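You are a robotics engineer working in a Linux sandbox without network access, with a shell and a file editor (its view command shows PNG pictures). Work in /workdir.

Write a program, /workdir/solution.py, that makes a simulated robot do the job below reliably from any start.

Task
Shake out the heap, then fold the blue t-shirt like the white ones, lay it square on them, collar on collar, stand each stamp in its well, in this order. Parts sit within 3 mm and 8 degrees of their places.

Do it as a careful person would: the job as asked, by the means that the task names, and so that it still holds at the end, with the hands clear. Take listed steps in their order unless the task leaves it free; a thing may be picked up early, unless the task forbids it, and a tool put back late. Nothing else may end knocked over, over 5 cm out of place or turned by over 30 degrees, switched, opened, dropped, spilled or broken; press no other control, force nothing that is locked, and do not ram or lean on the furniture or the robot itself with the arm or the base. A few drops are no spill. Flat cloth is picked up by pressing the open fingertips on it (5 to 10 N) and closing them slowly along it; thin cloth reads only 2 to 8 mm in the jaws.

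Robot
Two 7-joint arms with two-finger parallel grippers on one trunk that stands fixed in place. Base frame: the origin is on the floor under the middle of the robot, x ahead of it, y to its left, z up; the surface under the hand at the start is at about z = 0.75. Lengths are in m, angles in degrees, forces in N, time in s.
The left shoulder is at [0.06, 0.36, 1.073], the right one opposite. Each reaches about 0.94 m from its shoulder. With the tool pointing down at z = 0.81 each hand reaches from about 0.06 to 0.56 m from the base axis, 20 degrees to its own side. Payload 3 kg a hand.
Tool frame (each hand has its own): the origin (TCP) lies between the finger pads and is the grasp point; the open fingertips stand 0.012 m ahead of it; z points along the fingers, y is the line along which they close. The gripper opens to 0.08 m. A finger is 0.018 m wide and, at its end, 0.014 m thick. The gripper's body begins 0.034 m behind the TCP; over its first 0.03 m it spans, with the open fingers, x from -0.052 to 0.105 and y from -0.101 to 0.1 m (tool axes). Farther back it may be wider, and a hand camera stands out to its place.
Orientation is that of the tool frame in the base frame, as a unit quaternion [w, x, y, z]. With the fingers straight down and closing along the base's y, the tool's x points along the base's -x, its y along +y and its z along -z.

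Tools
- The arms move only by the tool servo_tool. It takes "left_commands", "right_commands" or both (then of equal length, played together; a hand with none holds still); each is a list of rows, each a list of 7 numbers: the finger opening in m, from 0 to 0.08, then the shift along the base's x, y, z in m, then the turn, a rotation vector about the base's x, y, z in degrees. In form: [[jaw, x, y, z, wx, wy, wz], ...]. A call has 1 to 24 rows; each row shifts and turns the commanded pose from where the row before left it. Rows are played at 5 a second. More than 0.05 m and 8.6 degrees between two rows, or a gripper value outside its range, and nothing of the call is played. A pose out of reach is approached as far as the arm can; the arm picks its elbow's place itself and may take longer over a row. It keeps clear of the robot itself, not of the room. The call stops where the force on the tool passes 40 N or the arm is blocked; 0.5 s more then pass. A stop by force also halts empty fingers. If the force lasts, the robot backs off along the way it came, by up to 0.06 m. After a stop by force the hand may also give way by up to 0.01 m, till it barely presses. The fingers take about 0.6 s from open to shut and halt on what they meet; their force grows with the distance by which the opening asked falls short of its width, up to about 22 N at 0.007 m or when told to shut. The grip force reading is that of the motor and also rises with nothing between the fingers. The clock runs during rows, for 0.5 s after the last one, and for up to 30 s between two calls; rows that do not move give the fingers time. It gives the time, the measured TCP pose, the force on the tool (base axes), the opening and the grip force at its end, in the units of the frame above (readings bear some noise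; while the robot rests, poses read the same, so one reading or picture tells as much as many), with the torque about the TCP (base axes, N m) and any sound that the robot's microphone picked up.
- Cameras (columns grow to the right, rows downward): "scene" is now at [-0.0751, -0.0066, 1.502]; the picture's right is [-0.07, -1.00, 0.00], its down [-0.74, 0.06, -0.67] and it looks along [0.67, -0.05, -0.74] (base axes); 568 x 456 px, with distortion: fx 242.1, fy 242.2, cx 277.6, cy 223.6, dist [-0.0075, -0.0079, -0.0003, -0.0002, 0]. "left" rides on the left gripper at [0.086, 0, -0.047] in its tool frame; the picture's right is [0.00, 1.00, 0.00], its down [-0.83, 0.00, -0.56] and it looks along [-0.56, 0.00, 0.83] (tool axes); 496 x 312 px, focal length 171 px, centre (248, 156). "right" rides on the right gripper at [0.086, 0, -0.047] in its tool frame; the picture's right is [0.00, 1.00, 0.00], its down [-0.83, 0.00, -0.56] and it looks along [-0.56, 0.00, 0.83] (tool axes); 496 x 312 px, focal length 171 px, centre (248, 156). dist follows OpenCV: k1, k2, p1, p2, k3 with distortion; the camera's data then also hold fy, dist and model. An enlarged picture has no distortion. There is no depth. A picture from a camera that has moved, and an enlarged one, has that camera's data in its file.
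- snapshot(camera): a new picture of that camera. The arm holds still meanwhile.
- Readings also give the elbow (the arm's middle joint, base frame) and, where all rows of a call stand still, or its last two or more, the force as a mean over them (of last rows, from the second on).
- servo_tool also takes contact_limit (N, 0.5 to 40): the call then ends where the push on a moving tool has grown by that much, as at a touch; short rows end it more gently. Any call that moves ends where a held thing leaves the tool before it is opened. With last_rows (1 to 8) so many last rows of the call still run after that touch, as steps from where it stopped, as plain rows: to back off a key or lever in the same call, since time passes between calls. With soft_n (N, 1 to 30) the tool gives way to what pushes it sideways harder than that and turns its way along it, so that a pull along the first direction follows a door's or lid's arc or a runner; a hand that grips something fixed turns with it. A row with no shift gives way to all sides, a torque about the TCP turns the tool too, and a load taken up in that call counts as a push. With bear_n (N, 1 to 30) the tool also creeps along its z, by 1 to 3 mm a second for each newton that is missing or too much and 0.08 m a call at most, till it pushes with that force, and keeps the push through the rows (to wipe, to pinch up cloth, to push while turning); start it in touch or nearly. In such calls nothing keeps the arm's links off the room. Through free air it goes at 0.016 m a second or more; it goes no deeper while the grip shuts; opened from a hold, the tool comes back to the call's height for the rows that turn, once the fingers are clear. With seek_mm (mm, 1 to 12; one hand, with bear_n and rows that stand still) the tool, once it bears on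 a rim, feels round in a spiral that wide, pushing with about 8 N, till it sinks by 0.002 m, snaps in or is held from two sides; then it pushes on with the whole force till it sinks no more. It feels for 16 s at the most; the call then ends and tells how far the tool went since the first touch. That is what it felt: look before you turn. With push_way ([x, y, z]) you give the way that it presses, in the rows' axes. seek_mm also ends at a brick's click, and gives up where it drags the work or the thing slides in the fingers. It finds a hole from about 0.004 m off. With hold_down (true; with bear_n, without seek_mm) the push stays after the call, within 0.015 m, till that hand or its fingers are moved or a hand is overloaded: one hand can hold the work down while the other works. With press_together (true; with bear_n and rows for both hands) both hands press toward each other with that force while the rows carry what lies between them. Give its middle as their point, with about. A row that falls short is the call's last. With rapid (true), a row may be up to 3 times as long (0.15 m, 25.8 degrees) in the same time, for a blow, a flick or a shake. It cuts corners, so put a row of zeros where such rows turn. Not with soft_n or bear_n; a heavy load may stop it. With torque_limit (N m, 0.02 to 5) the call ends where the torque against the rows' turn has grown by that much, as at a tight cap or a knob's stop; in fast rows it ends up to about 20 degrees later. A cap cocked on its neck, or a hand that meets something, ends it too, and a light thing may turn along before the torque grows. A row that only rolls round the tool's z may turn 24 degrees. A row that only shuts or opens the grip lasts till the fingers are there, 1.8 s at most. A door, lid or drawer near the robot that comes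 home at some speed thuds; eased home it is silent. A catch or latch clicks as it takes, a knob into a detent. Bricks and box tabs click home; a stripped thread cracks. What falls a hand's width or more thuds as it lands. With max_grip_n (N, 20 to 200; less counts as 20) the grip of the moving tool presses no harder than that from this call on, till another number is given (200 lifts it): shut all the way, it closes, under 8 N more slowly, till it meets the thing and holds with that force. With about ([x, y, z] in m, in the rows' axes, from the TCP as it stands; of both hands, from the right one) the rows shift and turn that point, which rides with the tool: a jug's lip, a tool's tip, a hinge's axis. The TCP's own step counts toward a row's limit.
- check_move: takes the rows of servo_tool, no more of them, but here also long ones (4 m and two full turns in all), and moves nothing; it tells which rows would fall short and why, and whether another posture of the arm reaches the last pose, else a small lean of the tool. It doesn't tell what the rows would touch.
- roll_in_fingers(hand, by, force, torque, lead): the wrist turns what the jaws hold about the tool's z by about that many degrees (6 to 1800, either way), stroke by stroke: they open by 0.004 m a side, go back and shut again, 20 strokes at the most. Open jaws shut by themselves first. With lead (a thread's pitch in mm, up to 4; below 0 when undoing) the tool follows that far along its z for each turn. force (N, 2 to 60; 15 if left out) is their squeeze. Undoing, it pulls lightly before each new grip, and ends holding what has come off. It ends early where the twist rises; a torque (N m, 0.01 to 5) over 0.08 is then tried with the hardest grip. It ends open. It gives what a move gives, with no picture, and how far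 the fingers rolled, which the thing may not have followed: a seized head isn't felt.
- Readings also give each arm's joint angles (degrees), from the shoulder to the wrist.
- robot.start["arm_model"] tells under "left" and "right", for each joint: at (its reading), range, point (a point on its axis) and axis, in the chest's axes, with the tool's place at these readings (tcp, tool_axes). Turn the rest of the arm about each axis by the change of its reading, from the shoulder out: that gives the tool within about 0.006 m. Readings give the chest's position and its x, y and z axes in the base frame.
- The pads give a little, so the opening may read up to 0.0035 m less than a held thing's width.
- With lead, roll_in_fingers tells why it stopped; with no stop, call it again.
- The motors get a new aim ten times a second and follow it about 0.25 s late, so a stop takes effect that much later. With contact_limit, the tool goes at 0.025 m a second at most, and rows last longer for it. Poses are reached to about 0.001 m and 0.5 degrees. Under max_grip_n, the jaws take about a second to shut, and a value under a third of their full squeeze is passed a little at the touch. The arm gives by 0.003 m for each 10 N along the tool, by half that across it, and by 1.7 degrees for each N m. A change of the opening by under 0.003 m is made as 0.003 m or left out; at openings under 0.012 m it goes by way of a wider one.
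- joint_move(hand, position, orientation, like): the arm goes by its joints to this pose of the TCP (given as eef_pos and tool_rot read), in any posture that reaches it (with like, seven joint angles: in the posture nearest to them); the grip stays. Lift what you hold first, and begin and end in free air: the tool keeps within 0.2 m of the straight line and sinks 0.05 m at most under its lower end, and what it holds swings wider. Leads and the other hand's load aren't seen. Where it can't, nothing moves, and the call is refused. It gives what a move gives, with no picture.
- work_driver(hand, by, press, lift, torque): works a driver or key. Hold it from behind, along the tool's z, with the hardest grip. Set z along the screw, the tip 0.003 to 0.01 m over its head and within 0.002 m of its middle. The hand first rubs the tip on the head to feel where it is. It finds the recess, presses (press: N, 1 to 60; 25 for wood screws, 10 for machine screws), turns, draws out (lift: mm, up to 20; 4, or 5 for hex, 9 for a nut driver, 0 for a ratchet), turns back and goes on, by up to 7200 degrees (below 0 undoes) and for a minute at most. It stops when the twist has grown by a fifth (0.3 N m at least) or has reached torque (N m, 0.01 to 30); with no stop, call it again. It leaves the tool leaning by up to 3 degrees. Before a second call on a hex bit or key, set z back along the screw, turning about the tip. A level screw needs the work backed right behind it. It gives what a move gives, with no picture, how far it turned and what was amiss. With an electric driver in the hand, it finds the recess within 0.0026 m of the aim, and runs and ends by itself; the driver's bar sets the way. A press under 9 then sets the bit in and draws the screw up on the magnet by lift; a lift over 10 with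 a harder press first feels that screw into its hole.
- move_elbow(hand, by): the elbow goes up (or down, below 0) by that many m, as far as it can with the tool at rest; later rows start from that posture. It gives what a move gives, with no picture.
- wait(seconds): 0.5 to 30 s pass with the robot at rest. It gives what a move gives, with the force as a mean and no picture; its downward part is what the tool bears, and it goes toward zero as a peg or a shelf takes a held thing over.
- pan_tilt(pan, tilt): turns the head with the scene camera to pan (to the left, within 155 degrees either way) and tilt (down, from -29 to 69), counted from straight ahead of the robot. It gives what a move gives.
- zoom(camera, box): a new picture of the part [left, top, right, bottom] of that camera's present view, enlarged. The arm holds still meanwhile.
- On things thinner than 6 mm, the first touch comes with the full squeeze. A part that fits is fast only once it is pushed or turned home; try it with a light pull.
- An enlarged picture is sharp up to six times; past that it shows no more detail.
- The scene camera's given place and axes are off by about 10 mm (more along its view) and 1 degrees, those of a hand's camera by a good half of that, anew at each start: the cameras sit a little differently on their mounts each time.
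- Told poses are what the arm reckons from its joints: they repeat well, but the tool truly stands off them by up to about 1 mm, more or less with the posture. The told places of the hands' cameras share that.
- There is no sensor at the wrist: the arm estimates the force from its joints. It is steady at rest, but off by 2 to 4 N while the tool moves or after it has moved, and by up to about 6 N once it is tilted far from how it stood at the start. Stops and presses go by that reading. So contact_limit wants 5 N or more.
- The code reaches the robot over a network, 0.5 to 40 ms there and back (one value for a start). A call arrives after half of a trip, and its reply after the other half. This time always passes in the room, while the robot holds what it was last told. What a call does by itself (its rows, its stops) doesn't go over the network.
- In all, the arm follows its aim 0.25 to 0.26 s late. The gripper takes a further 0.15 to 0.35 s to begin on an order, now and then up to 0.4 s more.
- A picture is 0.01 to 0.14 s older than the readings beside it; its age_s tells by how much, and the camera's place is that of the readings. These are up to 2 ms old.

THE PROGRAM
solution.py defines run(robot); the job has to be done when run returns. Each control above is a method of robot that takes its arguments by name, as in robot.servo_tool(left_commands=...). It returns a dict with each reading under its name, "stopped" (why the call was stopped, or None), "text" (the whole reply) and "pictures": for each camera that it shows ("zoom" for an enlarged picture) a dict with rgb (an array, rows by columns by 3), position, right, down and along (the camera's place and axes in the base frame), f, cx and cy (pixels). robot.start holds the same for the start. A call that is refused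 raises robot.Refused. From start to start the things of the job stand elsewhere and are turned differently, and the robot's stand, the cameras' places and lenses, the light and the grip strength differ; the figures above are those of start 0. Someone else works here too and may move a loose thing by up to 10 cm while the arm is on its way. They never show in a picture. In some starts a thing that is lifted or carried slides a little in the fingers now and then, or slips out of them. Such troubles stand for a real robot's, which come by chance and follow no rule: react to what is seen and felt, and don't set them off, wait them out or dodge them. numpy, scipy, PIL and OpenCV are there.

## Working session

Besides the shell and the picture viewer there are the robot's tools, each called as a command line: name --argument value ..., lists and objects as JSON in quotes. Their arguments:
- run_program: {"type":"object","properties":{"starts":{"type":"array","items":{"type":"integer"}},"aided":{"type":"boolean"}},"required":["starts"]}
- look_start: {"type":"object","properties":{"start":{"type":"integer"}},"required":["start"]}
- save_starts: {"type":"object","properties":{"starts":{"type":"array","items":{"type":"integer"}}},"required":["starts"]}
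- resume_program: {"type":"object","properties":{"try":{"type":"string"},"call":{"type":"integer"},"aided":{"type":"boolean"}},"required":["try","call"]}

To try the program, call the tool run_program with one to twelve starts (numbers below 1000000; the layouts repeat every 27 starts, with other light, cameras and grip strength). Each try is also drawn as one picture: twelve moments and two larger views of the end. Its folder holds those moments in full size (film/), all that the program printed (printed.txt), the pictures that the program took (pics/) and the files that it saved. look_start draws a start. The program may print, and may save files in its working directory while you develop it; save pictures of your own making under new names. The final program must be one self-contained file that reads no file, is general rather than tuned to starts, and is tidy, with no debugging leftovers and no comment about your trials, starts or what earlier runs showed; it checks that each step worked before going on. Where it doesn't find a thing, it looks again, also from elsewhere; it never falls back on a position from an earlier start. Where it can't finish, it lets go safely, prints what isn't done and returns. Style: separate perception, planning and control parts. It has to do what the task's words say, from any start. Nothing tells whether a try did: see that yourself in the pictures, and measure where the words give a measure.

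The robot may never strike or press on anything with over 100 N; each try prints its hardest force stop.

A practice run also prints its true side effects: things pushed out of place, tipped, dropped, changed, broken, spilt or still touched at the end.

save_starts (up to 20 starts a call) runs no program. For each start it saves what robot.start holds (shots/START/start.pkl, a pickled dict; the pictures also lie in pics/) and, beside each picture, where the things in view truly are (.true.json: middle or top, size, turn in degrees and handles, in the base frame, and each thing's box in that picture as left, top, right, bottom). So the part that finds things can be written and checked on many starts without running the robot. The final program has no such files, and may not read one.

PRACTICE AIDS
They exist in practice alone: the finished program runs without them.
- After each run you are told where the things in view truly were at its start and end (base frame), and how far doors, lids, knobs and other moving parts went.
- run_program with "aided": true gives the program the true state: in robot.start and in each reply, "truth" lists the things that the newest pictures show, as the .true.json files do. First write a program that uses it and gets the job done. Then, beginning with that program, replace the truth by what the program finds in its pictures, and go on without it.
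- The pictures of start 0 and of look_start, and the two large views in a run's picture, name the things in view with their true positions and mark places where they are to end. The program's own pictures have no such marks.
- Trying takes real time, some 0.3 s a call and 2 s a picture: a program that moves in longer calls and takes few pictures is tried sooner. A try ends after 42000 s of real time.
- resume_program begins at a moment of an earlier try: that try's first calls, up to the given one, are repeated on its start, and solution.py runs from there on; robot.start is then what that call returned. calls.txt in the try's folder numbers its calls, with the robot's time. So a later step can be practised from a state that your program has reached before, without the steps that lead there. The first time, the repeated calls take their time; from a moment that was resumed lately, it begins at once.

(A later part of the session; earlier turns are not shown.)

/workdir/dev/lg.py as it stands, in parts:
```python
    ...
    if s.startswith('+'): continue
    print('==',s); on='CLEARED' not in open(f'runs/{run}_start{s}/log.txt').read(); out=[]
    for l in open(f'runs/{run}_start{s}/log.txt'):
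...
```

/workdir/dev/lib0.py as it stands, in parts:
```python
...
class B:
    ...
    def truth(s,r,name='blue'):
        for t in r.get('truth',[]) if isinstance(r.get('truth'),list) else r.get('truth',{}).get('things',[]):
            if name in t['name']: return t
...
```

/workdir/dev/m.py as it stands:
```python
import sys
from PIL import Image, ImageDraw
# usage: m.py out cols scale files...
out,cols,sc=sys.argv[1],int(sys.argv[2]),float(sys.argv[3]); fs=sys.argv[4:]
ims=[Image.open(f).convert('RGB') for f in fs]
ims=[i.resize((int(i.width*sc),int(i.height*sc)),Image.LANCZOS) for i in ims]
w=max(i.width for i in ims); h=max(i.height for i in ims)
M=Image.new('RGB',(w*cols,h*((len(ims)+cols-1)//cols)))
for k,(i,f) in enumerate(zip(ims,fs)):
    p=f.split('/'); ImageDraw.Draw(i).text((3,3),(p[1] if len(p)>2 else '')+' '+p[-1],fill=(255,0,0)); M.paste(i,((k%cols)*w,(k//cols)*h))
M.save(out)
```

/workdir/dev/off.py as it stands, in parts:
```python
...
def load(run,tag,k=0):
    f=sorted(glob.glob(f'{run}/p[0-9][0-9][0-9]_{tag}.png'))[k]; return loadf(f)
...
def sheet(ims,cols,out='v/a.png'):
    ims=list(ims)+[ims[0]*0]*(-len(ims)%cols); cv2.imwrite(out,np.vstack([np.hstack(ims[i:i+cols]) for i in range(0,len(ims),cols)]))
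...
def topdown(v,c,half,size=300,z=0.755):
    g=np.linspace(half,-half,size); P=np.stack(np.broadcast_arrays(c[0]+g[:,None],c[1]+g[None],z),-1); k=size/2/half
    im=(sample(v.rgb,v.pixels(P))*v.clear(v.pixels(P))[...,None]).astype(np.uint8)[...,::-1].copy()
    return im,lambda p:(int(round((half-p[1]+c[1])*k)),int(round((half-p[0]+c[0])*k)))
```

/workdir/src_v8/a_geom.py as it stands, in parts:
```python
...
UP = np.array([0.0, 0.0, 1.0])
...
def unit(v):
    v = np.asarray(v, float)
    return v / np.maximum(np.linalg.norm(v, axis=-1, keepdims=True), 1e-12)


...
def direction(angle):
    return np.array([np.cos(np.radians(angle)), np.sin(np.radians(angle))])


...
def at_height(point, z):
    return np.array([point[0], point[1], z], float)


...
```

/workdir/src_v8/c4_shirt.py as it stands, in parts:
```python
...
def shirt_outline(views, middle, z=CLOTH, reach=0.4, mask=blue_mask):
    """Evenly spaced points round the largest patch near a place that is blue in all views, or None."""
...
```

View /workdir/v/a.png

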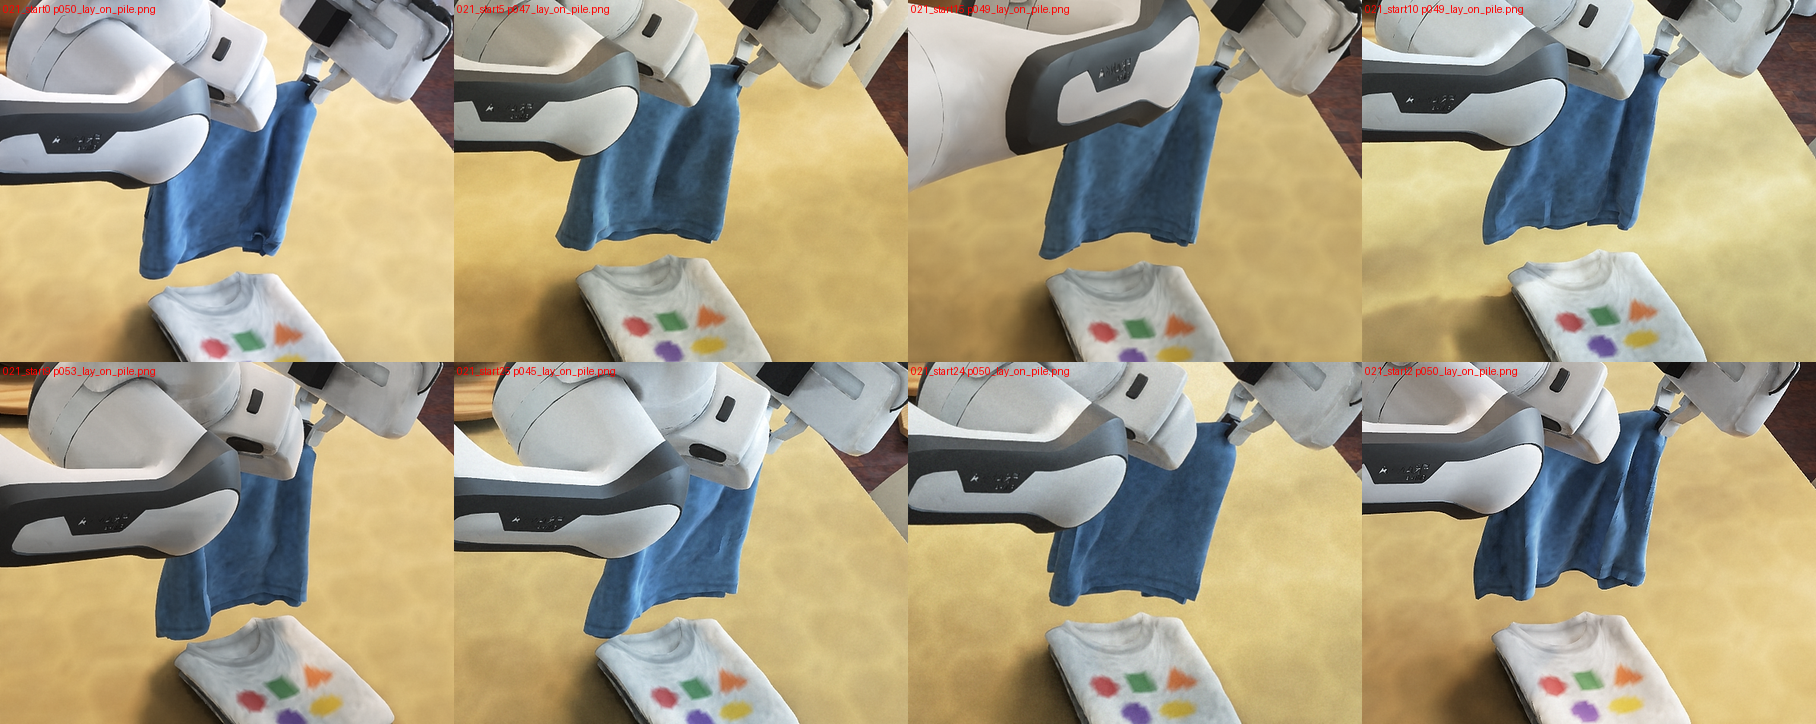

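View /workdir/runs/021_start0/film.png

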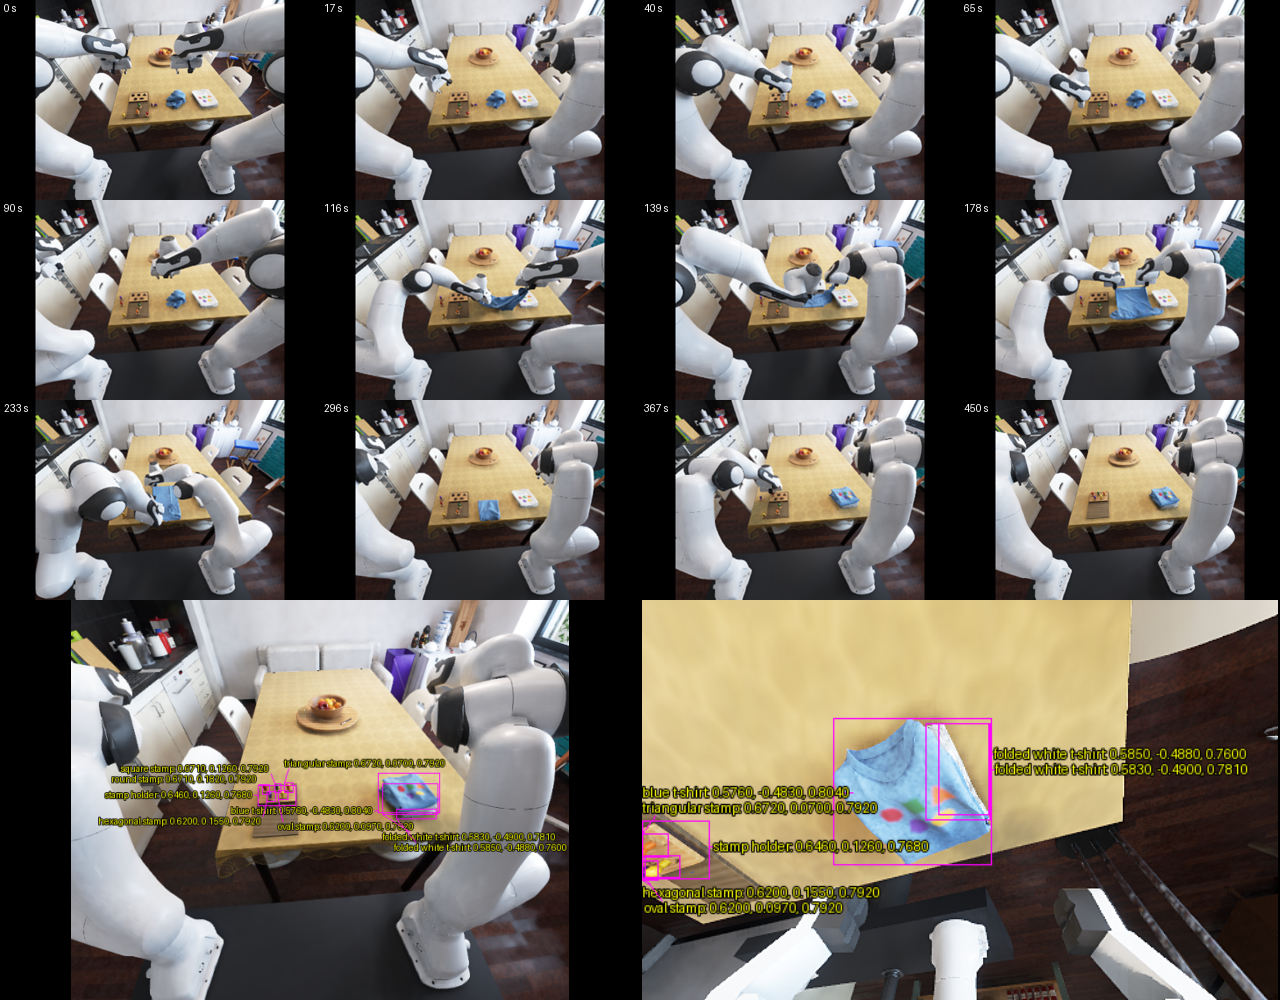

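```bash
cd /workdir && cat dev/off.py; sed -n 25,110p src/e4_shirt.py; python - <<'E'
import pickle
d=pickle.load(open('runs/021_start0/p050_lay_on_pile.pkl','rb'))
print(d.keys()); 
for k,v in d.items():
    if k not in('rgb',): print(k,str(v)[:900])
E
```

```text
import pickle,glob,sys,os,re
os.chdir('/workdir')
for f in sorted(glob.glob('src/[a-d]*.py')): exec(compile(open(f).read(),f,'exec'))
RUNS=[f'runs/005_start{i}' for i in (14,9,2,15,16,21,0,17,22,7,10,23)]
def load(run,tag,k=0):
    f=sorted(glob.glob(f'{run}/p[0-9][0-9][0-9]_{tag}.png'))[k]; return loadf(f)
def loadf(f):
    d=pickle.load(open(f[:-4]+'.pkl','rb')); v=View({**d['pic'],'rgb':cv2.imread(f)[...,::-1].copy()},d['cam']); v.truth=d.get('truth'); v.state=d.get('state'); v.file=f
    if 'mount' in d: v.remount(d['mount'])
    return v
np.set_printoptions(precision=4,suppress=True,linewidth=200)
NAME={'red':'round stamp','green':'square stamp','orange':'triangular stamp','purple':'hexagonal stamp','yellow':'oval stamp'}
def draw(v,P,crop=None,size=200):
    im=v.rgb[...,::-1].copy(); px=v.pixels(P)
    if crop is not None:
        c=v.pixels(crop[0]); h=crop[1]*v.scale(crop[0])/2; k=size/2/h; Mx=np.array([[k,0,size/2-k*c[0]],[0,k,size/2-k*c[1]]]); im=cv2.warpAffine(im,Mx,(size,size),flags=cv2.INTER_CUBIC); px=px*k+Mx[:,2]
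    for p in px: cv2.circle(im,tuple(np.round(p*8).astype(int).clip(-30000,30000).tolist()),6,(255,255,0),-1,cv2.LINE_AA,3)
    return im
def sheet(ims,cols,out='v/a.png'):
    ims=list(ims)+[ims[0]*0]*(-len(ims)%cols); cv2.imwrite(out,np.vstack([np.hstack(ims[i:i+cols]) for i in range(0,len(ims),cols)]))
LOG=print
def topdown(v,c,half,size=300,z=0.755):
    g=np.linspace(half,-half,size); P=np.stack(np.broadcast_arrays(c[0]+g[:,None],c[1]+g[None],z),-1); k=size/2/half
    im=(sample(v.rgb,v.pixels(P))*v.clear(v.pixels(P))[...,None]).astype(np.uint8)[...,::-1].copy()
    return im,lambda p:(int(round((half-p[1]+c[1])*k)),int(round((half-p[0]+c[0])*k)))
        return self.arms.attempt(*[{**{hand: pose.but(jaw=jaw) for hand, pose in zip(plan, poses)}, "step": 0.04}
                                   for poses in zip(*plan.values())], max_grip_n=200)

    def carry(self, plan):
        """Pinches the cloth at the first of each hand's poses and follows the others; False if a hand did not keep it."""
        self.press({hand: poses[0] for hand, poses in plan.items()})
        self.follow({hand: [self.arms.pose[hand], poses[1]] for hand, poses in plan.items()})
        LOG("    pinched", {h[0]: self.arms.width(h) for h in plan})  #D
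        if not set(plan) <= set(self.holding()):
            self.follow({hand: [poses[0].but(by=0.012 * UP)] for hand, poses in plan.items()})
            return False
        return self.follow({hand: poses[2:] for hand, poses in plan.items()}) and set(plan) <= set(self.holding())

    def release(self, *hands, jaw=0.035):
        opened = {hand: self.arms.pose[hand].but(jaw=jaw) for hand in hands}
        self.arms.attempt(opened, {hand: pose.but(z=max(pose.p[2], TRAVEL_HEIGHT)) for hand, pose in opened.items()})

    def fold(self, grips, jaw):
        """Does grips together; the fingers open that far before the last point of their paths."""
        cost, plan = plan_grips(grips, permutations(HANDS, len(grips)), self.arms.pose, self.table.obstacles())
        if cost > 2 * COST_LIMIT:
            raise Trouble("the shirt lies out of reach")
        self.arms.park(*[hand for hand in HANDS if hand not in plan])
        if self.carry({hand: poses[:-1] for hand, poses in plan.items()}):
            self.follow({hand: poses[-2:] for hand, poses in plan.items()}, jaw)
        self.release(*plan, jaw=jaw)

    def top_view(self, middle, size, z=CLOTH):
        """A view of the whole shirt from the right hand's camera, and the shirt's outline."""
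        self.arms.park("left")
        for _ in range(4):
            view = self.eyes.look("right", at_height(middle, z), size, 0.92 * size, az=0, lean=24)
            self.arms.unwind("right")
            outline = shirt_outline([view], middle, z, mask=blue_mask if z == CLOTH else shirt_mask)
            if outline is None:
                outline = self.table.search("blue shirt", lambda seen: shirt_outline([seen], [0.6, -0.2], z, 0.6), "right")
            elif view.clear(view.pixels(outline + 0.03 * (outline - outline.mean(axis=0)))).all():
                return view, outline
            middle = (outline.min(axis=0) + outline.max(axis=0)) / 2
            size = min(0.62, max(size + 0.05, np.ptp(outline[:, 0]) + 0.16))
        raise Trouble("the blue shirt could not be seen whole")


class Unfolding(ClothHands):
    """Shakes the heap out and lays the shirt open, face down, with its collar toward the robot."""

    def __init__(self, table):
        super().__init__(table)
        between = (table.board[1] + pile_outline(table.pile)[:, 1].max()) / 2
        self.middle = np.array([max(table.edge + 0.2, 0.56), max(between, table.board[1] - 0.25), CLOTH])

    def take_tip(self, hand, tips):
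        """Pinches the first of the tips that the hand reaches; whether it then holds cloth."""
        table, other = self.table, other_hand(hand)
        other_arm = arm_balls(other, self.arms.pose[other])[0] + [0, 0, 0, 0.04]
        for point, inward in tips:
            if depth_inside(pile_outline(table.pile)[:4], [point])[0] > 0.004:
                point, obstacles = at_height(point, PILE_TOP + 0.003), other_arm
            else:
                point, obstacles = at_height(point, floor_at(point, table.board)), np.vstack([table.obstacles(), other_arm])
            cost, plan = plan_grips([tip_grip(hand, point, inward)], [[hand]], self.arms.pose, obstacles)
            LOG("  tip", hand, point.round(3), round(inward), NEAR(point))  #D
            if cost < COST_LIMIT and point[0] > table.edge + 0.02:
                return self.carry(plan)
        return False

    def pick_up(self, toward):
        """The right hand takes the shirt by its left cuff, or else by a corner on the side that toward points to."""
        view, outline = self.top_view(self.middle, 0.44)
        middle, size = outline.mean(axis=0), np.ptp(outline, axis=0).max() + 0.08
        if depth_inside(pile_outline(self.table.pile)[:4], [middle])[0] > 0.02:
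            outline, toward = self.top_view(middle, 0.38, ON_PILE)[1], self.table.pile.R @ [0.1, -0.1, 0]
        elif size < 0.38:
            views = [self.eyes.look("right", middle, size, 0.36, side, az=0) for side in (-20, 20)]
            outline = shirt_outline([view, *views], middle, mask=heap_mask)
        if outline is None:
            raise Trouble("the blue shirt was moved")
        self.take_tip("right", find_tips(outline, outline.mean(axis=0) - toward))

    def hang(self, hand, spot):
        """Lets the shirt hang from one hand over a spot and shakes it."""
        heights = (0.55, 0.62, 0.55, 0.62, 0.55)
        legs = [{hand: holding_pose(hand, at_height(spot, TABLE + height)), "step": 0.1} for height in heights]
        self.arms.run({hand: holding_pose(hand, at_height(self.middle, TABLE + 0.35)), "step": 0.08}, *legs)

    def trail(self, hand, start, way, end_height):
dict_keys(['cam', 'mount', 'pic', 'state', 'truth'])
cam scene
mount [0. 0. 0. 0. 0. 0.]
pic {'position': array([-0.0751, -0.0067,  1.502 ]), 'right': array([-0.0744, -0.9972,  0.    ]), 'down': array([-0.7387,  0.0551, -0.6718]), 'along': array([ 0.6699, -0.05  , -0.7407]), 'f': 1020.6, 'cx': -33.5, 'cy': 409.0, 'age_s': 0.033}
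state {'stopped': None, 'time_s': 315.2, 'left_eef_pos': [0.6608, -0.2743, 1.0389], 'left_tool_rot': [0.098, 0.902, -0.319, 0.275], 'left_wrist_force': [-0.5, -1.4, -2.2], 'left_wrist_torque': [-0.13, 0.11, 0.33], 'left_width': 0.0042, 'left_finger_force': 21.5, 'left_joint angles': [38.0, 51.6, 15.5, 58.0, -24.0, 39.1, -160.4], 'left_elbow': [0.2798, 0.1601, 1.2071], 'right_eef_pos': [0.6924, -0.4331, 1.0377], 'right_tool_rot': [-0.134, 0.755, -0.622, -0.16], 'right_wrist_force': [0.4, 0.0, -0.2], 'right_wrist_torque': [-0.03, 0.03, -0.02], 'right_width': 0.0059, 'right_finger_force': 22.1, 'right_joint angles': [-6.5, 22.9, -7.6, 92.1, 25.5, 77.2, -123.2], 'right_elbow': [0.256, -0.3931, 1.3319], 'chest position': [-0.0001, -0.0001, 1.073], 'chest axes': [[1.0, 0.0, 0.0], [0.0, 1.0, 0.0], [0.0, 0.0, 1.0]], 'head pan, tilt': [-4.3, 47.8], 'taken': '', 'every row is in reach': '', "left joints
truth {'blue t-shirt': {'name': 'blue t-shirt', 'centre': [0.677, -0.348, 0.935], 'corners': [[0.707, -0.438, 0.853], [0.689, -0.269, 0.888], [0.623, -0.263, 0.833], [0.639, -0.425, 0.875]], 'top_z': 1.045, 'own_corners': [[0.651, -0.262, 0.823], [0.665, -0.407, 0.825], [0.679, -0.38, 0.935], [0.661, -0.269, 0.886]], 'lies_open': 0.09, 'neck': [0.698, -0.365, 0.823]}, 'stamp holder': {'name': 'stamp holder', 'centre': [0.646, 0.126, 0.768], 'size': [0.172, 0.108, 0.018], 'yaw': -90.0, 'tilt': 0, 'foot_top_z': [0.759, 0.777]}, 'round stamp': {'name': 'round stamp', 'centre': [0.572, 0.276, 0.776], 'size': [0.036, 0.036, 0.051], 'yaw': -60.0, 'tilt': 0, 'foot_top_z': [0.75, 0.801]}, 'square stamp': {'name': 'square stamp', 'centre': [0.528, 0.112, 0.784], 'size': [0.031, 0.031, 0.051], 'yaw': 146.0, 'tilt': 0, 'foot_top_z': [0.759, 0.81]}, 'triangular stamp': {'name': 'triangular stamp',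 'centre
```

```bash
cd /workdir && cat > dev/corn.py <<'E'
import sys
exec(open('dev/off.py').read())
run=sys.argv[1]
def T(f):
    d=pickle.load(open(f[:-4]+'.pkl','rb')); return d['truth']['blue t-shirt'],d['state']
for s in sys.argv[2:]:
    r=f'runs/{run}_start{s}'; out=[]
    for tag,k in (('fold_sides',-1),('fold_hem',0),('lay_on_pile',0),('lay_on_pile',1),('inspect',0)):
        fs=sorted(glob.glob(f'{r}/p[0-9][0-9][0-9]_{tag}.png'))
        if not fs: continue
        t,st=T(fs[k]); c=np.array(t['own_corners']); n=np.array(t['neck'])
        if tag=='lay_on_pile':
            l,rr=np.array(st['left_eef_pos']),np.array(st['right_eef_pos']); y=unit(at_height(l-rr,0)); o=at_height((l+rr)/2,.75)
        else:
            o=at_height(t['centre'],.75); ax=unit(at_height(n-o,0)); ax*=np.sign(ax[0]); y=np.cross(UP,ax)
        x=np.cross(y,UP); L=((c-o)@np.array([x,y,UP]).T*1000).round().astype(int)
        out.append(' '.join('%4d,%4d,%3d'%tuple(p) for p in L[:2])+(' w%.1f/%.1f'%(st['left_width']*1e3,st['right_width']*1e3) if tag=='lay_on_pile' and k else ''))
    print('%2s'%s,' | '.join(out))
E
python dev/corn.py 021 0 2 5 14 15 16 9 10 20 21 24 25; sed -n '/side 1/,/stacked/p' runs/021_start0/log.txt | cut -c1-170
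```

```text
 0  219,   9, 17  224, -37, 16 | -112,  38,  7 -119,  -9,  3 |    0,  95, 74  -13, -49, 74 |   -7,  95, 73  -22, -50, 75 w4.2/5.9 |   66, 118,  8  102, -44, 43
 2  224,  38, 16  220, -25, 17 |  -72,  76, 41 -114,  17,  0 |  -29, 111, 98  -28, -52, 93 |  -29, 114, 99  -24, -55, 93 w2.8/6.2 |   42, 112,  2   93, -32, 51
 5  218,  21, 34  228, -15, 17 | -115,  19, -6 -120, -32,-11 |   13, 112, 75  -11, -57, 77 |    5, 111, 75  -20, -51, 77 w4.1/4.9 |   56, 132,  2   91, -34, 47
14  217,  21, 24  228, -10, 18 |  -71,  16,-40  -73, -20,-55 |    6,  78, 75  -25, -38, 80 |    3,  80, 75  -23, -36, 80 w4.1/5.9 |   58, 137,  8   85, -22, 50
15  224,   2, 28  221, -38, 17 | -121,  36,  4 -116, -20,  4 |  -15,  88, 69  -22, -52, 82 |  -16,  90, 71  -19, -50, 83 w3.2/5.7 |   62, 123, 35   90, -42, 43
16  217,  82, 13  215, -16, 20 |  -80,  75, 35  -98, -16,-22 |  -33, 110,108   -3, -44,108 |  -41, 112,110   -7, -47,109 w3.4/5.9 |   44, 104, 22   87, -44, 46
 9  226,  14, 24  221, -30, 21 |  -87,  49,-33  -89,  12,-40 |  -20, 110, 74  -18, -42, 73 |  -18, 109, 73  -18, -42, 73 w3.5/4.5 |   37, 111,  2   90, -27, 45
10  217,  57, 20  222, -14, 22 |  -84,  70, 35  -97,  21,  4 |  -32, 127, 97  -19, -22, 91 |  -34, 128, 98  -25, -22, 92 w3.7/4.9 |   40, 116,  2   82, -26, 45
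20  219,  14, 27  225, -12, 17 |  -70,  14,-39  -78,  -2,-43 |  -17,  70, 71  -11, -27, 78 |  -11,  68, 71   -1, -27, 78 w5.5/5.7 |   94,  84, 56   84, -35, 47
21  228,  28, 21  220, -16, 19 | -125,  45,  7 -108,   6,  2 |  -26,  67, 75   -9, -25, 88 |  -24,  68, 75  -11, -26, 88 w4.9/6.1 |   90,  73, 46   92, -34, 46
24  213,   5, 15  224, -49,  9 | -109,  45,  6 -118,   0, -4 |    7,  71, 82  -17, -41, 80 |    1,  69, 81  -20, -42, 81 w4.6/5.5 |   66,  94, 50   91, -29, 48
25  224,  34, 20  222, -13, 20 | -122,  39,  2 -115,  -5,  2 |  -21, 115, 78  -11, -31, 82 |  -24, 112, 77   -8, -31, 83 w4.2/6.4 |   60, 100,  2   81, -34, 50
195/2524   side 1 [ 0.806 -0.16   0.755] 180 [154. 156. 158. 159. 170. 202. 177.] 2
195/2526     plan 3.2 {'l': (-30, [34, 34, 22], []), 'r': (0, [8, 8, 0], [])}
204/2596     press {'l': ([0.4896, -0.3361, 0.7682], 2.0), 'r': ([0.7829, -0.3012, 0.7658], 5.5)}
205/2613     press {'l': ([0.4899, -0.3361, 0.7676], 5.0)}
211/2778     pinched {'l': 0.0059, 'r': 0.0032}
227/3072   side 1 [ 0.807 -0.174  0.755] 176 [87. 89. 90. 90. 89. 89. 88.] 0
227/3072   side -1 [ 0.807 -0.177  0.755] 176 [162. 158. 156. 157. 192. 189. 161.] 2
227/3073     plan 0.8 {'l': (-19, [22, 22, 22], []), 'r': (11, [8, 8, 8], [])}
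234/3154     press {'l': ([0.4661, -0.0028, 0.7679], 5.1), 'r': ([0.7931, -0.0308, 0.7659], 4.8)}
240/3379     pinched {'l': 0.0021, 'r': 0.0053}
253/3701    unwind left [ -79.   31.   64.   93.  -28.   74. -186.] [ -41.   17.   15.   95.   -5.   68. -200.] 0.0007
255/3710   side -1 [ 0.809 -0.167  0.755] 179 [ 89.  93.  99. 102. 101. 119. 103.] 1
255/3710     plan 0.0 {'r': (-1, [0, 0, 0], [])}
259/3772     press {'r': ([0.4795, -0.0604, 0.7678], 11.5)}
260/3828     pinched {'r': 0.0046}
266/3990   side -1 [ 0.808 -0.167  0.755] 177 [89. 93. 99. 99. 95. 93. 87.] 0
266/3991     plan 4.4 {'l': (-33, [34, 34, 34], []), 'r': (-78, [-8, -8, -8], [])}
272/4062     press {'l': ([0.7967, -0.0927, 0.7691], 2.3), 'r': ([0.7881, -0.233, 0.7665], 1.8)}
273/4082     press {'l': ([0.797, -0.0927, 0.7687], 4.2), 'r': ([0.7882, -0.233, 0.766], 3.6)}
274/4101     press {'r': ([0.7883, -0.2331, 0.7657], 5.7)}
276/4214     pinched {'l': 0.0038, 'r': 0.0038}
289/4485   packet [ 0.59  -0.148  0.755] 177 0.216 -0.097 [0.22  0.099]
291/4492   pile [ 0.59  -0.494  0.792] 7 6.3
299/4520     pushed  r [0.583, -0.484, 0.769] w=0.0801 F=[0.9, 0.0, -0.4] q=[10, 35, -24, 121, 45, 40, 33]
302/4530   pile [ 0.564 -0.376  0.792] 11 0.1
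308/4604     press {'l': ([0.5788, -0.0678, 0.7731], 6.4), 'r': ([0.5706, -0.2296, 0.77], 4.2)}
310/4692     pinched {'l': 0.0046, 'r': 0.0063}
325/5005   stacked [[-7.0, -3.0], [-1.0, 14.0]] 0.014 0.827
```

```bash
cd /workdir && cat > dev/fin.py <<'E'
import sys
exec(open('dev/off.py').read())
run,tag,k,half,z=sys.argv[1],sys.argv[2],int(sys.argv[3]),float(sys.argv[4]),float(sys.argv[5]); ims=[]
for s in sys.argv[6:]:
    try: v=load(f'runs/{run}_start{s}',tag,k)
    except IndexError: continue
    t=v.truth and v.truth.get('blue t-shirt')
    o=shirt_outline([v],[0.6,-0.3],z,0.6,mask=shirt_mask); c=(o.min(0)+o.max(0))/2
    im,px=topdown(v,c,half,330,z)
    if t:
        for i,p in enumerate(t['own_corners']): cv2.putText(im,str(i),(px(p)[0]-4,px(p)[1]+4),0,.4,(0,0,255))
        cv2.circle(im,px(t['neck']),2,(0,0,255),-1)
    cv2.putText(im,s+(' %.3f'%t['top_z'] if t else ''),(3,14),0,.5,(0,0,255)); ims.append(im)
sheet(ims,6)
E
python dev/fin.py 021 inspect 0 .15 .805 0 2 5 14 15 16 9 10 20 21 24 25; cp v/a.png v/b.png; python dev/fin.py 021 fold_hem 0 .15 .765 0 2 5 14 15 16 9 10 20 21 24 25;  cp v/a.png v/c.png; python dev/m.py v/a.png 1 1 v/b.png v/c.png
```

```text
(no output)
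```

View /workdir/v/a.png

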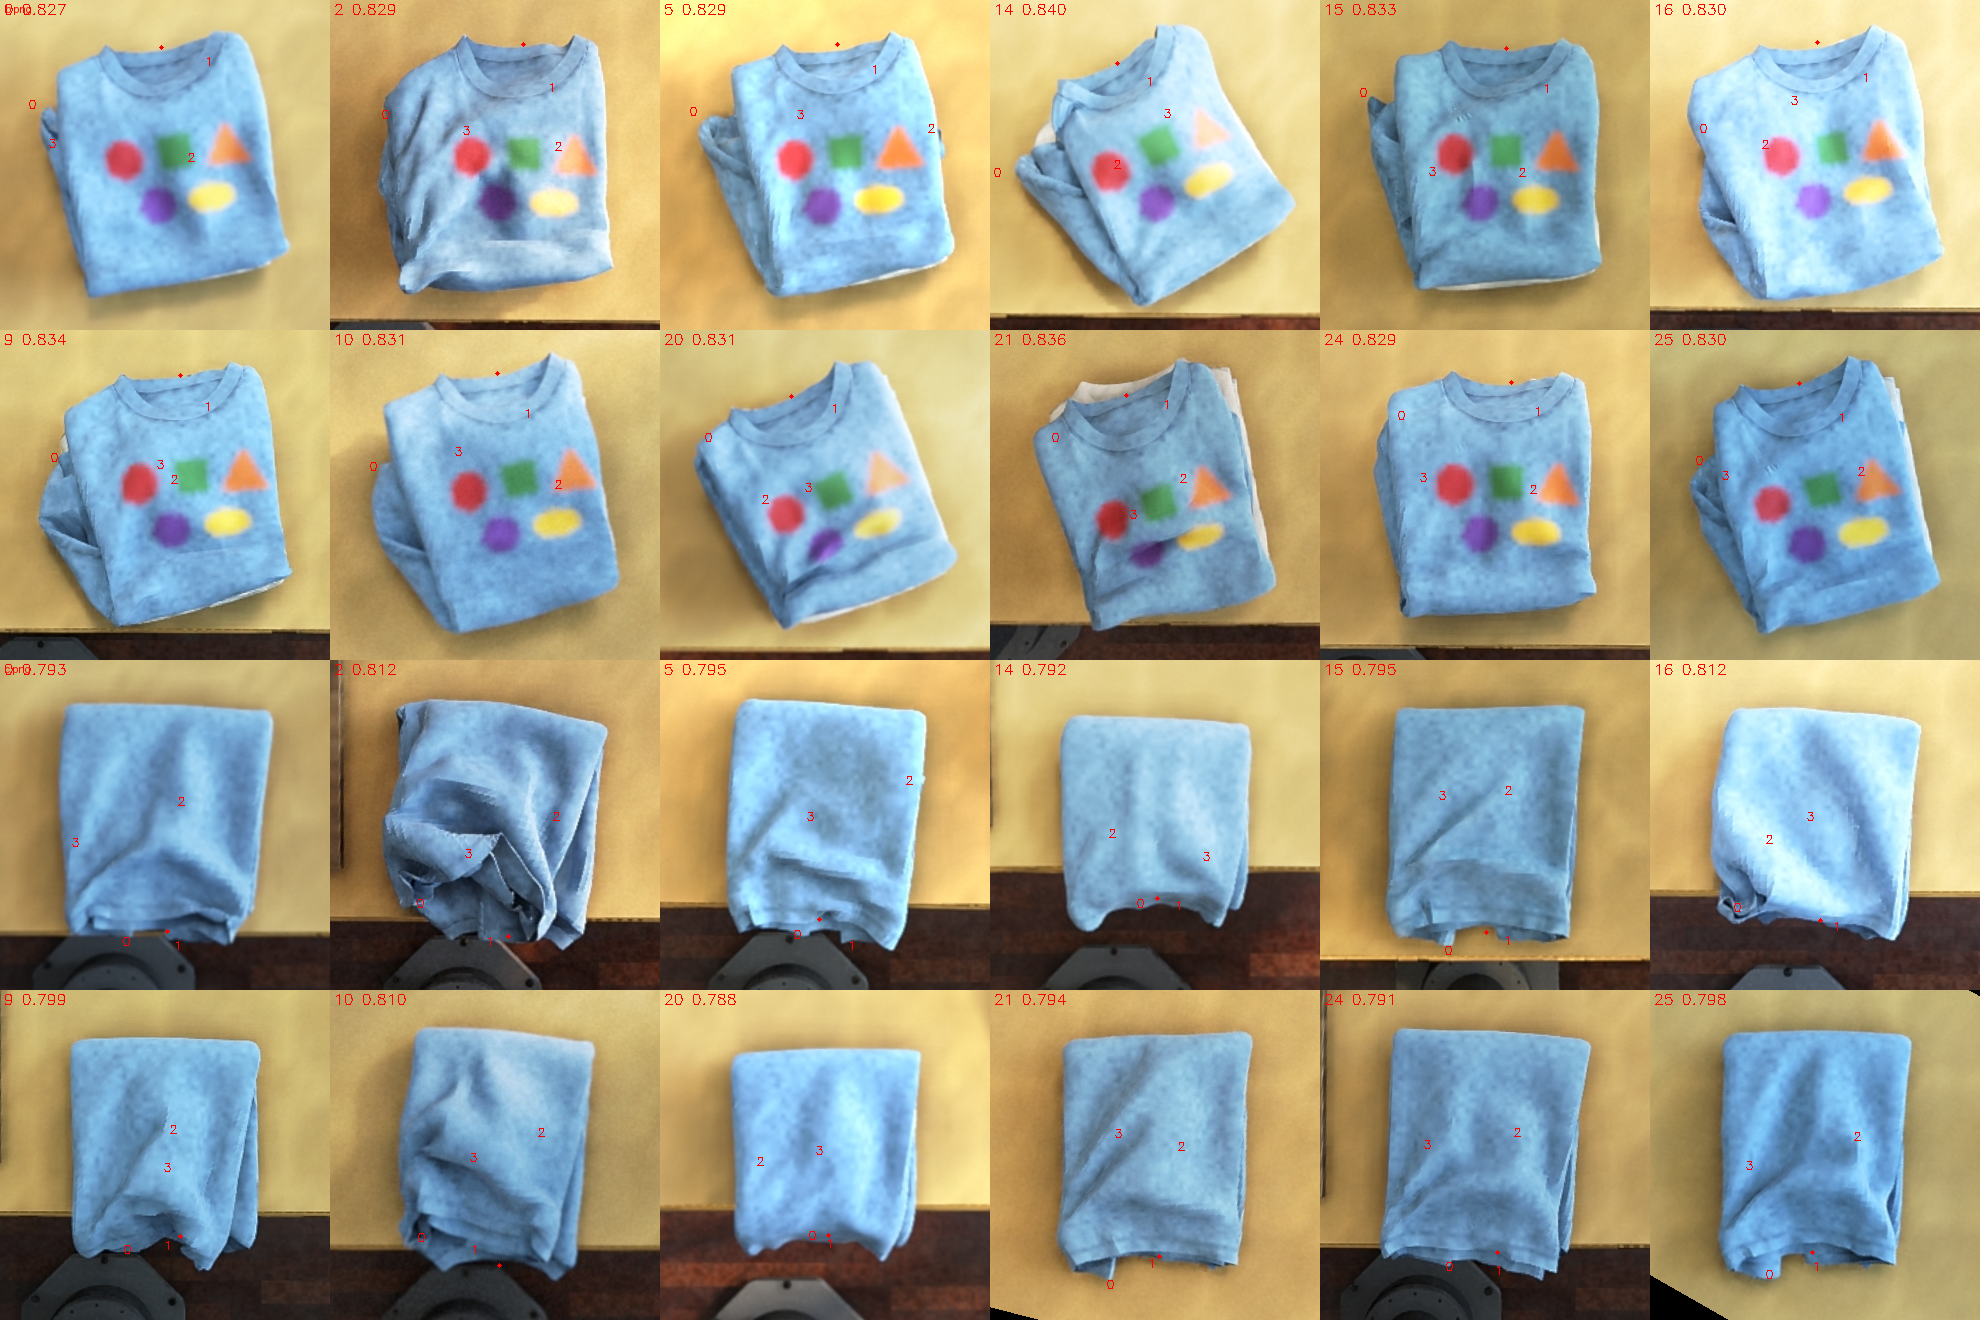

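```bash
cd /workdir && cat > dev/str2.py <<'E'
import sys
exec(open('dev/off.py').read())
run,tag,k=sys.argv[1],sys.argv[2],int(sys.argv[3]); ims=[]; w=float(sys.argv[4])
for s in sys.argv[5:]:
    try: v=load(f'runs/{run}_start{s}',tag,k)
    except IndexError: continue
    t=v.truth and v.truth.get('blue t-shirt')
    o=shirt_outline([v],[0.6,-0.15],.758,0.6); c=(o.min(0)+o.max(0))/2
    im,px=topdown(v,c,.24,560,.758)
    if t:
        for i,p in enumerate(t['own_corners']): cv2.putText(im,str(i),(px(p)[0]-4,px(p)[1]+4),0,.4,(0,0,255))
        cv2.circle(im,px(t['neck']),2,(0,0,255),-1)
    h=int(w/.48*280); im=im[:,280-h:280+h].copy()
    cv2.putText(im,s+(' %.3f'%t['top_z'] if t else ''),(3,14),0,.5,(0,0,255)); ims.append(im)
sheet(ims,6)
E
python dev/str2.py 021 fold_sides 1 .27 0 2 5 14 15 16 9 10 20 21 24 25; for s in 0 2 5 14 15 16 9 10 20 21 24 25; do echo -n "$s: "; sed -n '/side 1/,/packet/p' runs/021_start$s/log.txt | grep "plan\|pinched" | sed 's/^[0-9/]* *//; s/[{}'"'"']//g; s/0\.00//g; s/, \[\]//g; s/plan//; s/pinched/w/; s/,//g' | tr '\n' '|'; echo; done
```

```text
0:  3.2 l: (-30 [34 34 22]) r: (0 [8 8 0])|w l: 59 r: 32| 0.8 l: (-19 [22 22 22]) r: (11 [8 8 8])|w l: 21 r: 53| 0.0 r: (-1 [0 0 0])|w r: 46| 4.4 l: (-33 [34 34 34]) r: (-78 [-8 -8 -8])|w l: 38 r: 38|
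2:  4.0 l: (-31 [34 34 28]) r: (14 [8 0 0])|w l: 36 r: 34| 6.0 l: (-48 [28 28 34]) r: (27 [16 16 8])|w l: 17 r: 31| 0.0 r: (-2 [0 0 0])|w r: 5| 12.4 l: (-36 [40 40 40]) r: (-81 [-15 -15 -15])|w l: 2 r: 25|
5:  2.7 l: (-47 [28 34 28]) r: (-2 [0 0 0])|w l: 35 r: 26| 3.7 l: (9 [22 34 34]) r: (39 [28 22 16] [15 15 15 15 15 15 15])|w l: 41 r: 35| 7.2 l: (-35 [40 40 40]) r: (-80 [-8 -8 -8])|w l: 43 r: 23|
14:  5.1 l: (-16 [40 40 22]) r: (-1 [8 0 0])|w l: 27 r: 34| 2.5 l: (-49 [8 22 28]) r: (26 [22 16 8])|w l: 7 r: 38| 10.2 l: (-31 [40 40 40]) r: (-76 [-8 -8 -8])|w l: 29 r: 32|
15:  1.6 l: (-31 [28 34 22]) r: (-1 [0 0 0])|w l: 5 r: 32| 1.3 r: (11 [28 28 34]) l: (-4 [0 0 8])|w r: 57 l: 4| 3.2 l: (-48 [28 28 28]) r: (-93 [-8 -8 -8])|w l: 5 r: 32|
16:  5.6 l: (-1 [40 46 28]) r: (-1 [8 8 8])|w l: 29 r: 32| 6.7 l: (-2 [8 34 34] [-15 -15 -15 -15 -15 -15 -15]) r: (43 [34 34 22] [15 15 15])|w l: 55 r: 27| 7.9 l: (-46 [40 40 40]) r: (-106 [-15 -15 -15])|w l: 22 r: 29|
9:  3.5 l: (-31 [34 34 22]) r: (-1 [8 8 0])|w l: 29 r: 32| 1.4 l: (-18 [28 34 28]) r: (12 [8 0 0])|w l: 38 r: 35| 8.2 l: (-31 [40 40 40]) r: (-76 [-8 -8 -8])|w l: 29 r: 38|
10:  3.4 l: (-47 [34 34 28]) r: (-2 [0 0 0])|w l: 31 r: 31| 4.1 l: (10 [22 28 34]) r: (40 [28 28 22] [15 15 15 15 15 15])|w l: 37 r: 26| 9.7 l: (-35 [40 40 40]) r: (-80 [-15 -15 -15])|w l: 19 r: 53|
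20:  5.2 l: (-1 [40 40 22]) r: (-1 [8 8 0])|w l: 27 r: 3| 4.7 l: (12 [28 28 28] [-15 -15 -15 -15 -15]) r: (42 [28 22 16])|w l: 65 r: 32| 10.6 l: (-47 [34 34 34]) r: (-92 [-15 -15 -15])|w l: 35 r: 3|
21:  2.3 l: (-45 [28 28 22]) r: (0 [0 0 0])|w l: 32 r: 31| 1.2 l: (-3 [28 28 34]) r: (-3 [0 -8 0])|w l: 36 r: 36| 4.5 l: (-46 [34 34 34]) r: (-91 [-8 -8 -8])|w l: 43 r: 31|
24:  0.9 l: (-1 [28 28 16]) r: (-1 [0 0 0])|w l: 53 r: 26| 0.8 l: (-5 [28 22 22]) r: (-5 [0 0 0])|w l: 26 r: 43| 0.0 r: (-4 [0 0 0])|w r: 41| 5.8 l: (-35 [34 34 34]) r: (-80 [-8 -8 -8])|w l: 34 r: 41|
25:  1.2 l: (-31 [28 22 16]) r: (-1 [0 0 0])|w l: 32 r: 32| 0.7 l: (-19 [16 16 16]) r: (-4 [0 0 0])|w l: 29 r: 35| 8.7 l: (-32 [40 40 40]) r: (-77 [-8 -8 -8])|w l: 48 r: 32|
```

View /workdir/v/a.png

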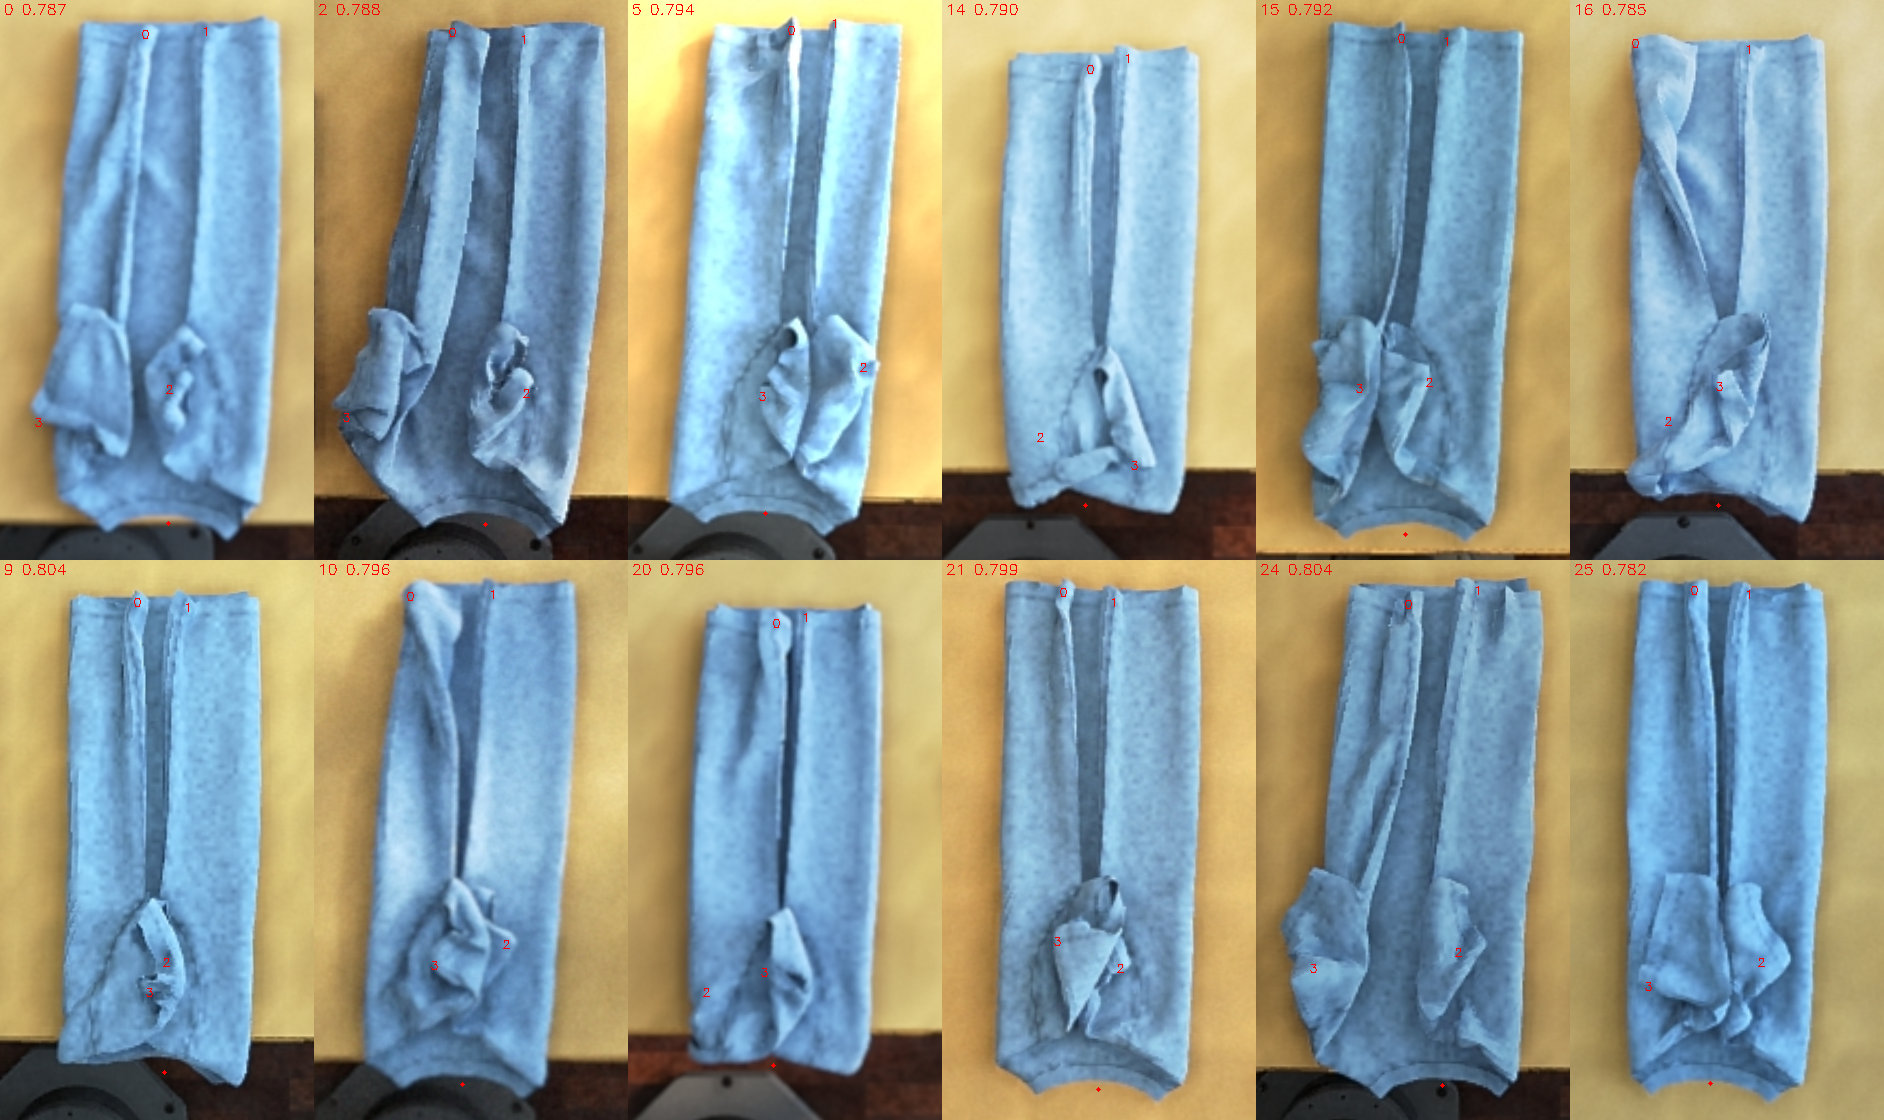

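```bash
cd /workdir && cat > dev/str3.py <<'E'
import sys
exec(open('dev/off.py').read())
run=sys.argv[1]; ims=[]
for s in sys.argv[2:]:
    v=load(f'runs/{run}_start{s}','fold_sides',0)
    t=v.truth and v.truth.get('blue t-shirt')
    o=shirt_outline([v],[0.6,-0.15],.755,0.6); c=(o.min(0)+o.max(0))/2
    im,px=topdown(v,c+[0,.03,0],.24,640,.755)
    if t:
        for i,p in enumerate(t['own_corners']): cv2.putText(im,str(i),(px(p)[0]-4,px(p)[1]+4),0,.4,(0,0,255))
    L=open(f'runs/{run}_start{s}/log.txt').read().split('side -1')[1].split('\n')
    pl=eval(L[1][L[1].index('{'):]); pr=[l for l in L if 'press' in l]; P=eval(pr[0][pr[0].index('{'):]); print(s,L[0],[l[l.index('{'):] for l in pr])
    for h in P:
        p=np.array(P[h][0]); az,le=pl[h][0],pl[h][1][0]; x=at_height(direction(az),0); y=np.cross(UP,x); p=p+x*.012*np.sin(np.radians(le))
        for sg in (1,-1): cv2.polylines(im,[np.array([px(p+sg*y*b+x*a) for a,b in ((-.009,.0175),(.009,.0175),(.009,.0315),(-.009,.0315))])],True,(0,0,255))
    im=im[:,90:510].copy(); cv2.putText(im,s,(3,14),0,.5,(0,0,255)); ims.append(im)
sheet(ims,5)
E
python dev/str3.py 021 0 2 24 10 16 | cut -c1-330
```

```text
0  [ 0.807 -0.177  0.755] 176 [162. 158. 156. 157. 192. 189. 161.] 2 ["{'l': ([0.4661, -0.0028, 0.7679], 5.1), 'r': ([0.7931, -0.0308, 0.7659], 4.8)}"]
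2  [ 0.834 -0.149  0.755] 177 [157. 155. 154. 153. 171. 174. 146.] 2 ["{'l': ([0.5462, -0.0022, 0.7675], 2.7), 'r': ([0.8197, -0.009, 0.7664], 4.1)}", "{'l': ([0.5464, -0.0024, 0.7673], 7.4)}"]
24  [ 0.791 -0.208  0.755] 175 [155. 155. 154. 152. 176. 188. 174.] 2 ["{'l': ([0.4809, -0.0526, 0.7689], 3.0), 'r': ([0.7816, -0.0731, 0.7645], 5.5)}", "{'l': ([0.4811, -0.0529, 0.7684], 5.0)}"]
10  [ 0.837 -0.12   0.755] 175 [154. 151. 149. 149. 160. 200. 158.] 2 ["{'l': ([0.5374, 0.085, 0.768], 10.3), 'r': ([0.8269, 0.0185, 0.7673], 3.0)}", "{'r': ([0.8272, 0.0187, 0.7672], 4.8)}"]
16  [ 0.846 -0.105  0.755] 178 [150. 153. 153. 154. 197. 194. 168.] 2 ["{'l': ([0.5314, 0.0822, 0.7654], 3.1), 'r': ([0.8356, 0.0243, 0.7672], 0.7)}", "{'l': ([0.5316, 0.0821, 0.7651], 4.9), 'r': ([0.8355, 0.0243, 0.7669], 3.8)}", "{'r': ([0.8357, 0.0244, 0.7668], 6.3)}"]
```

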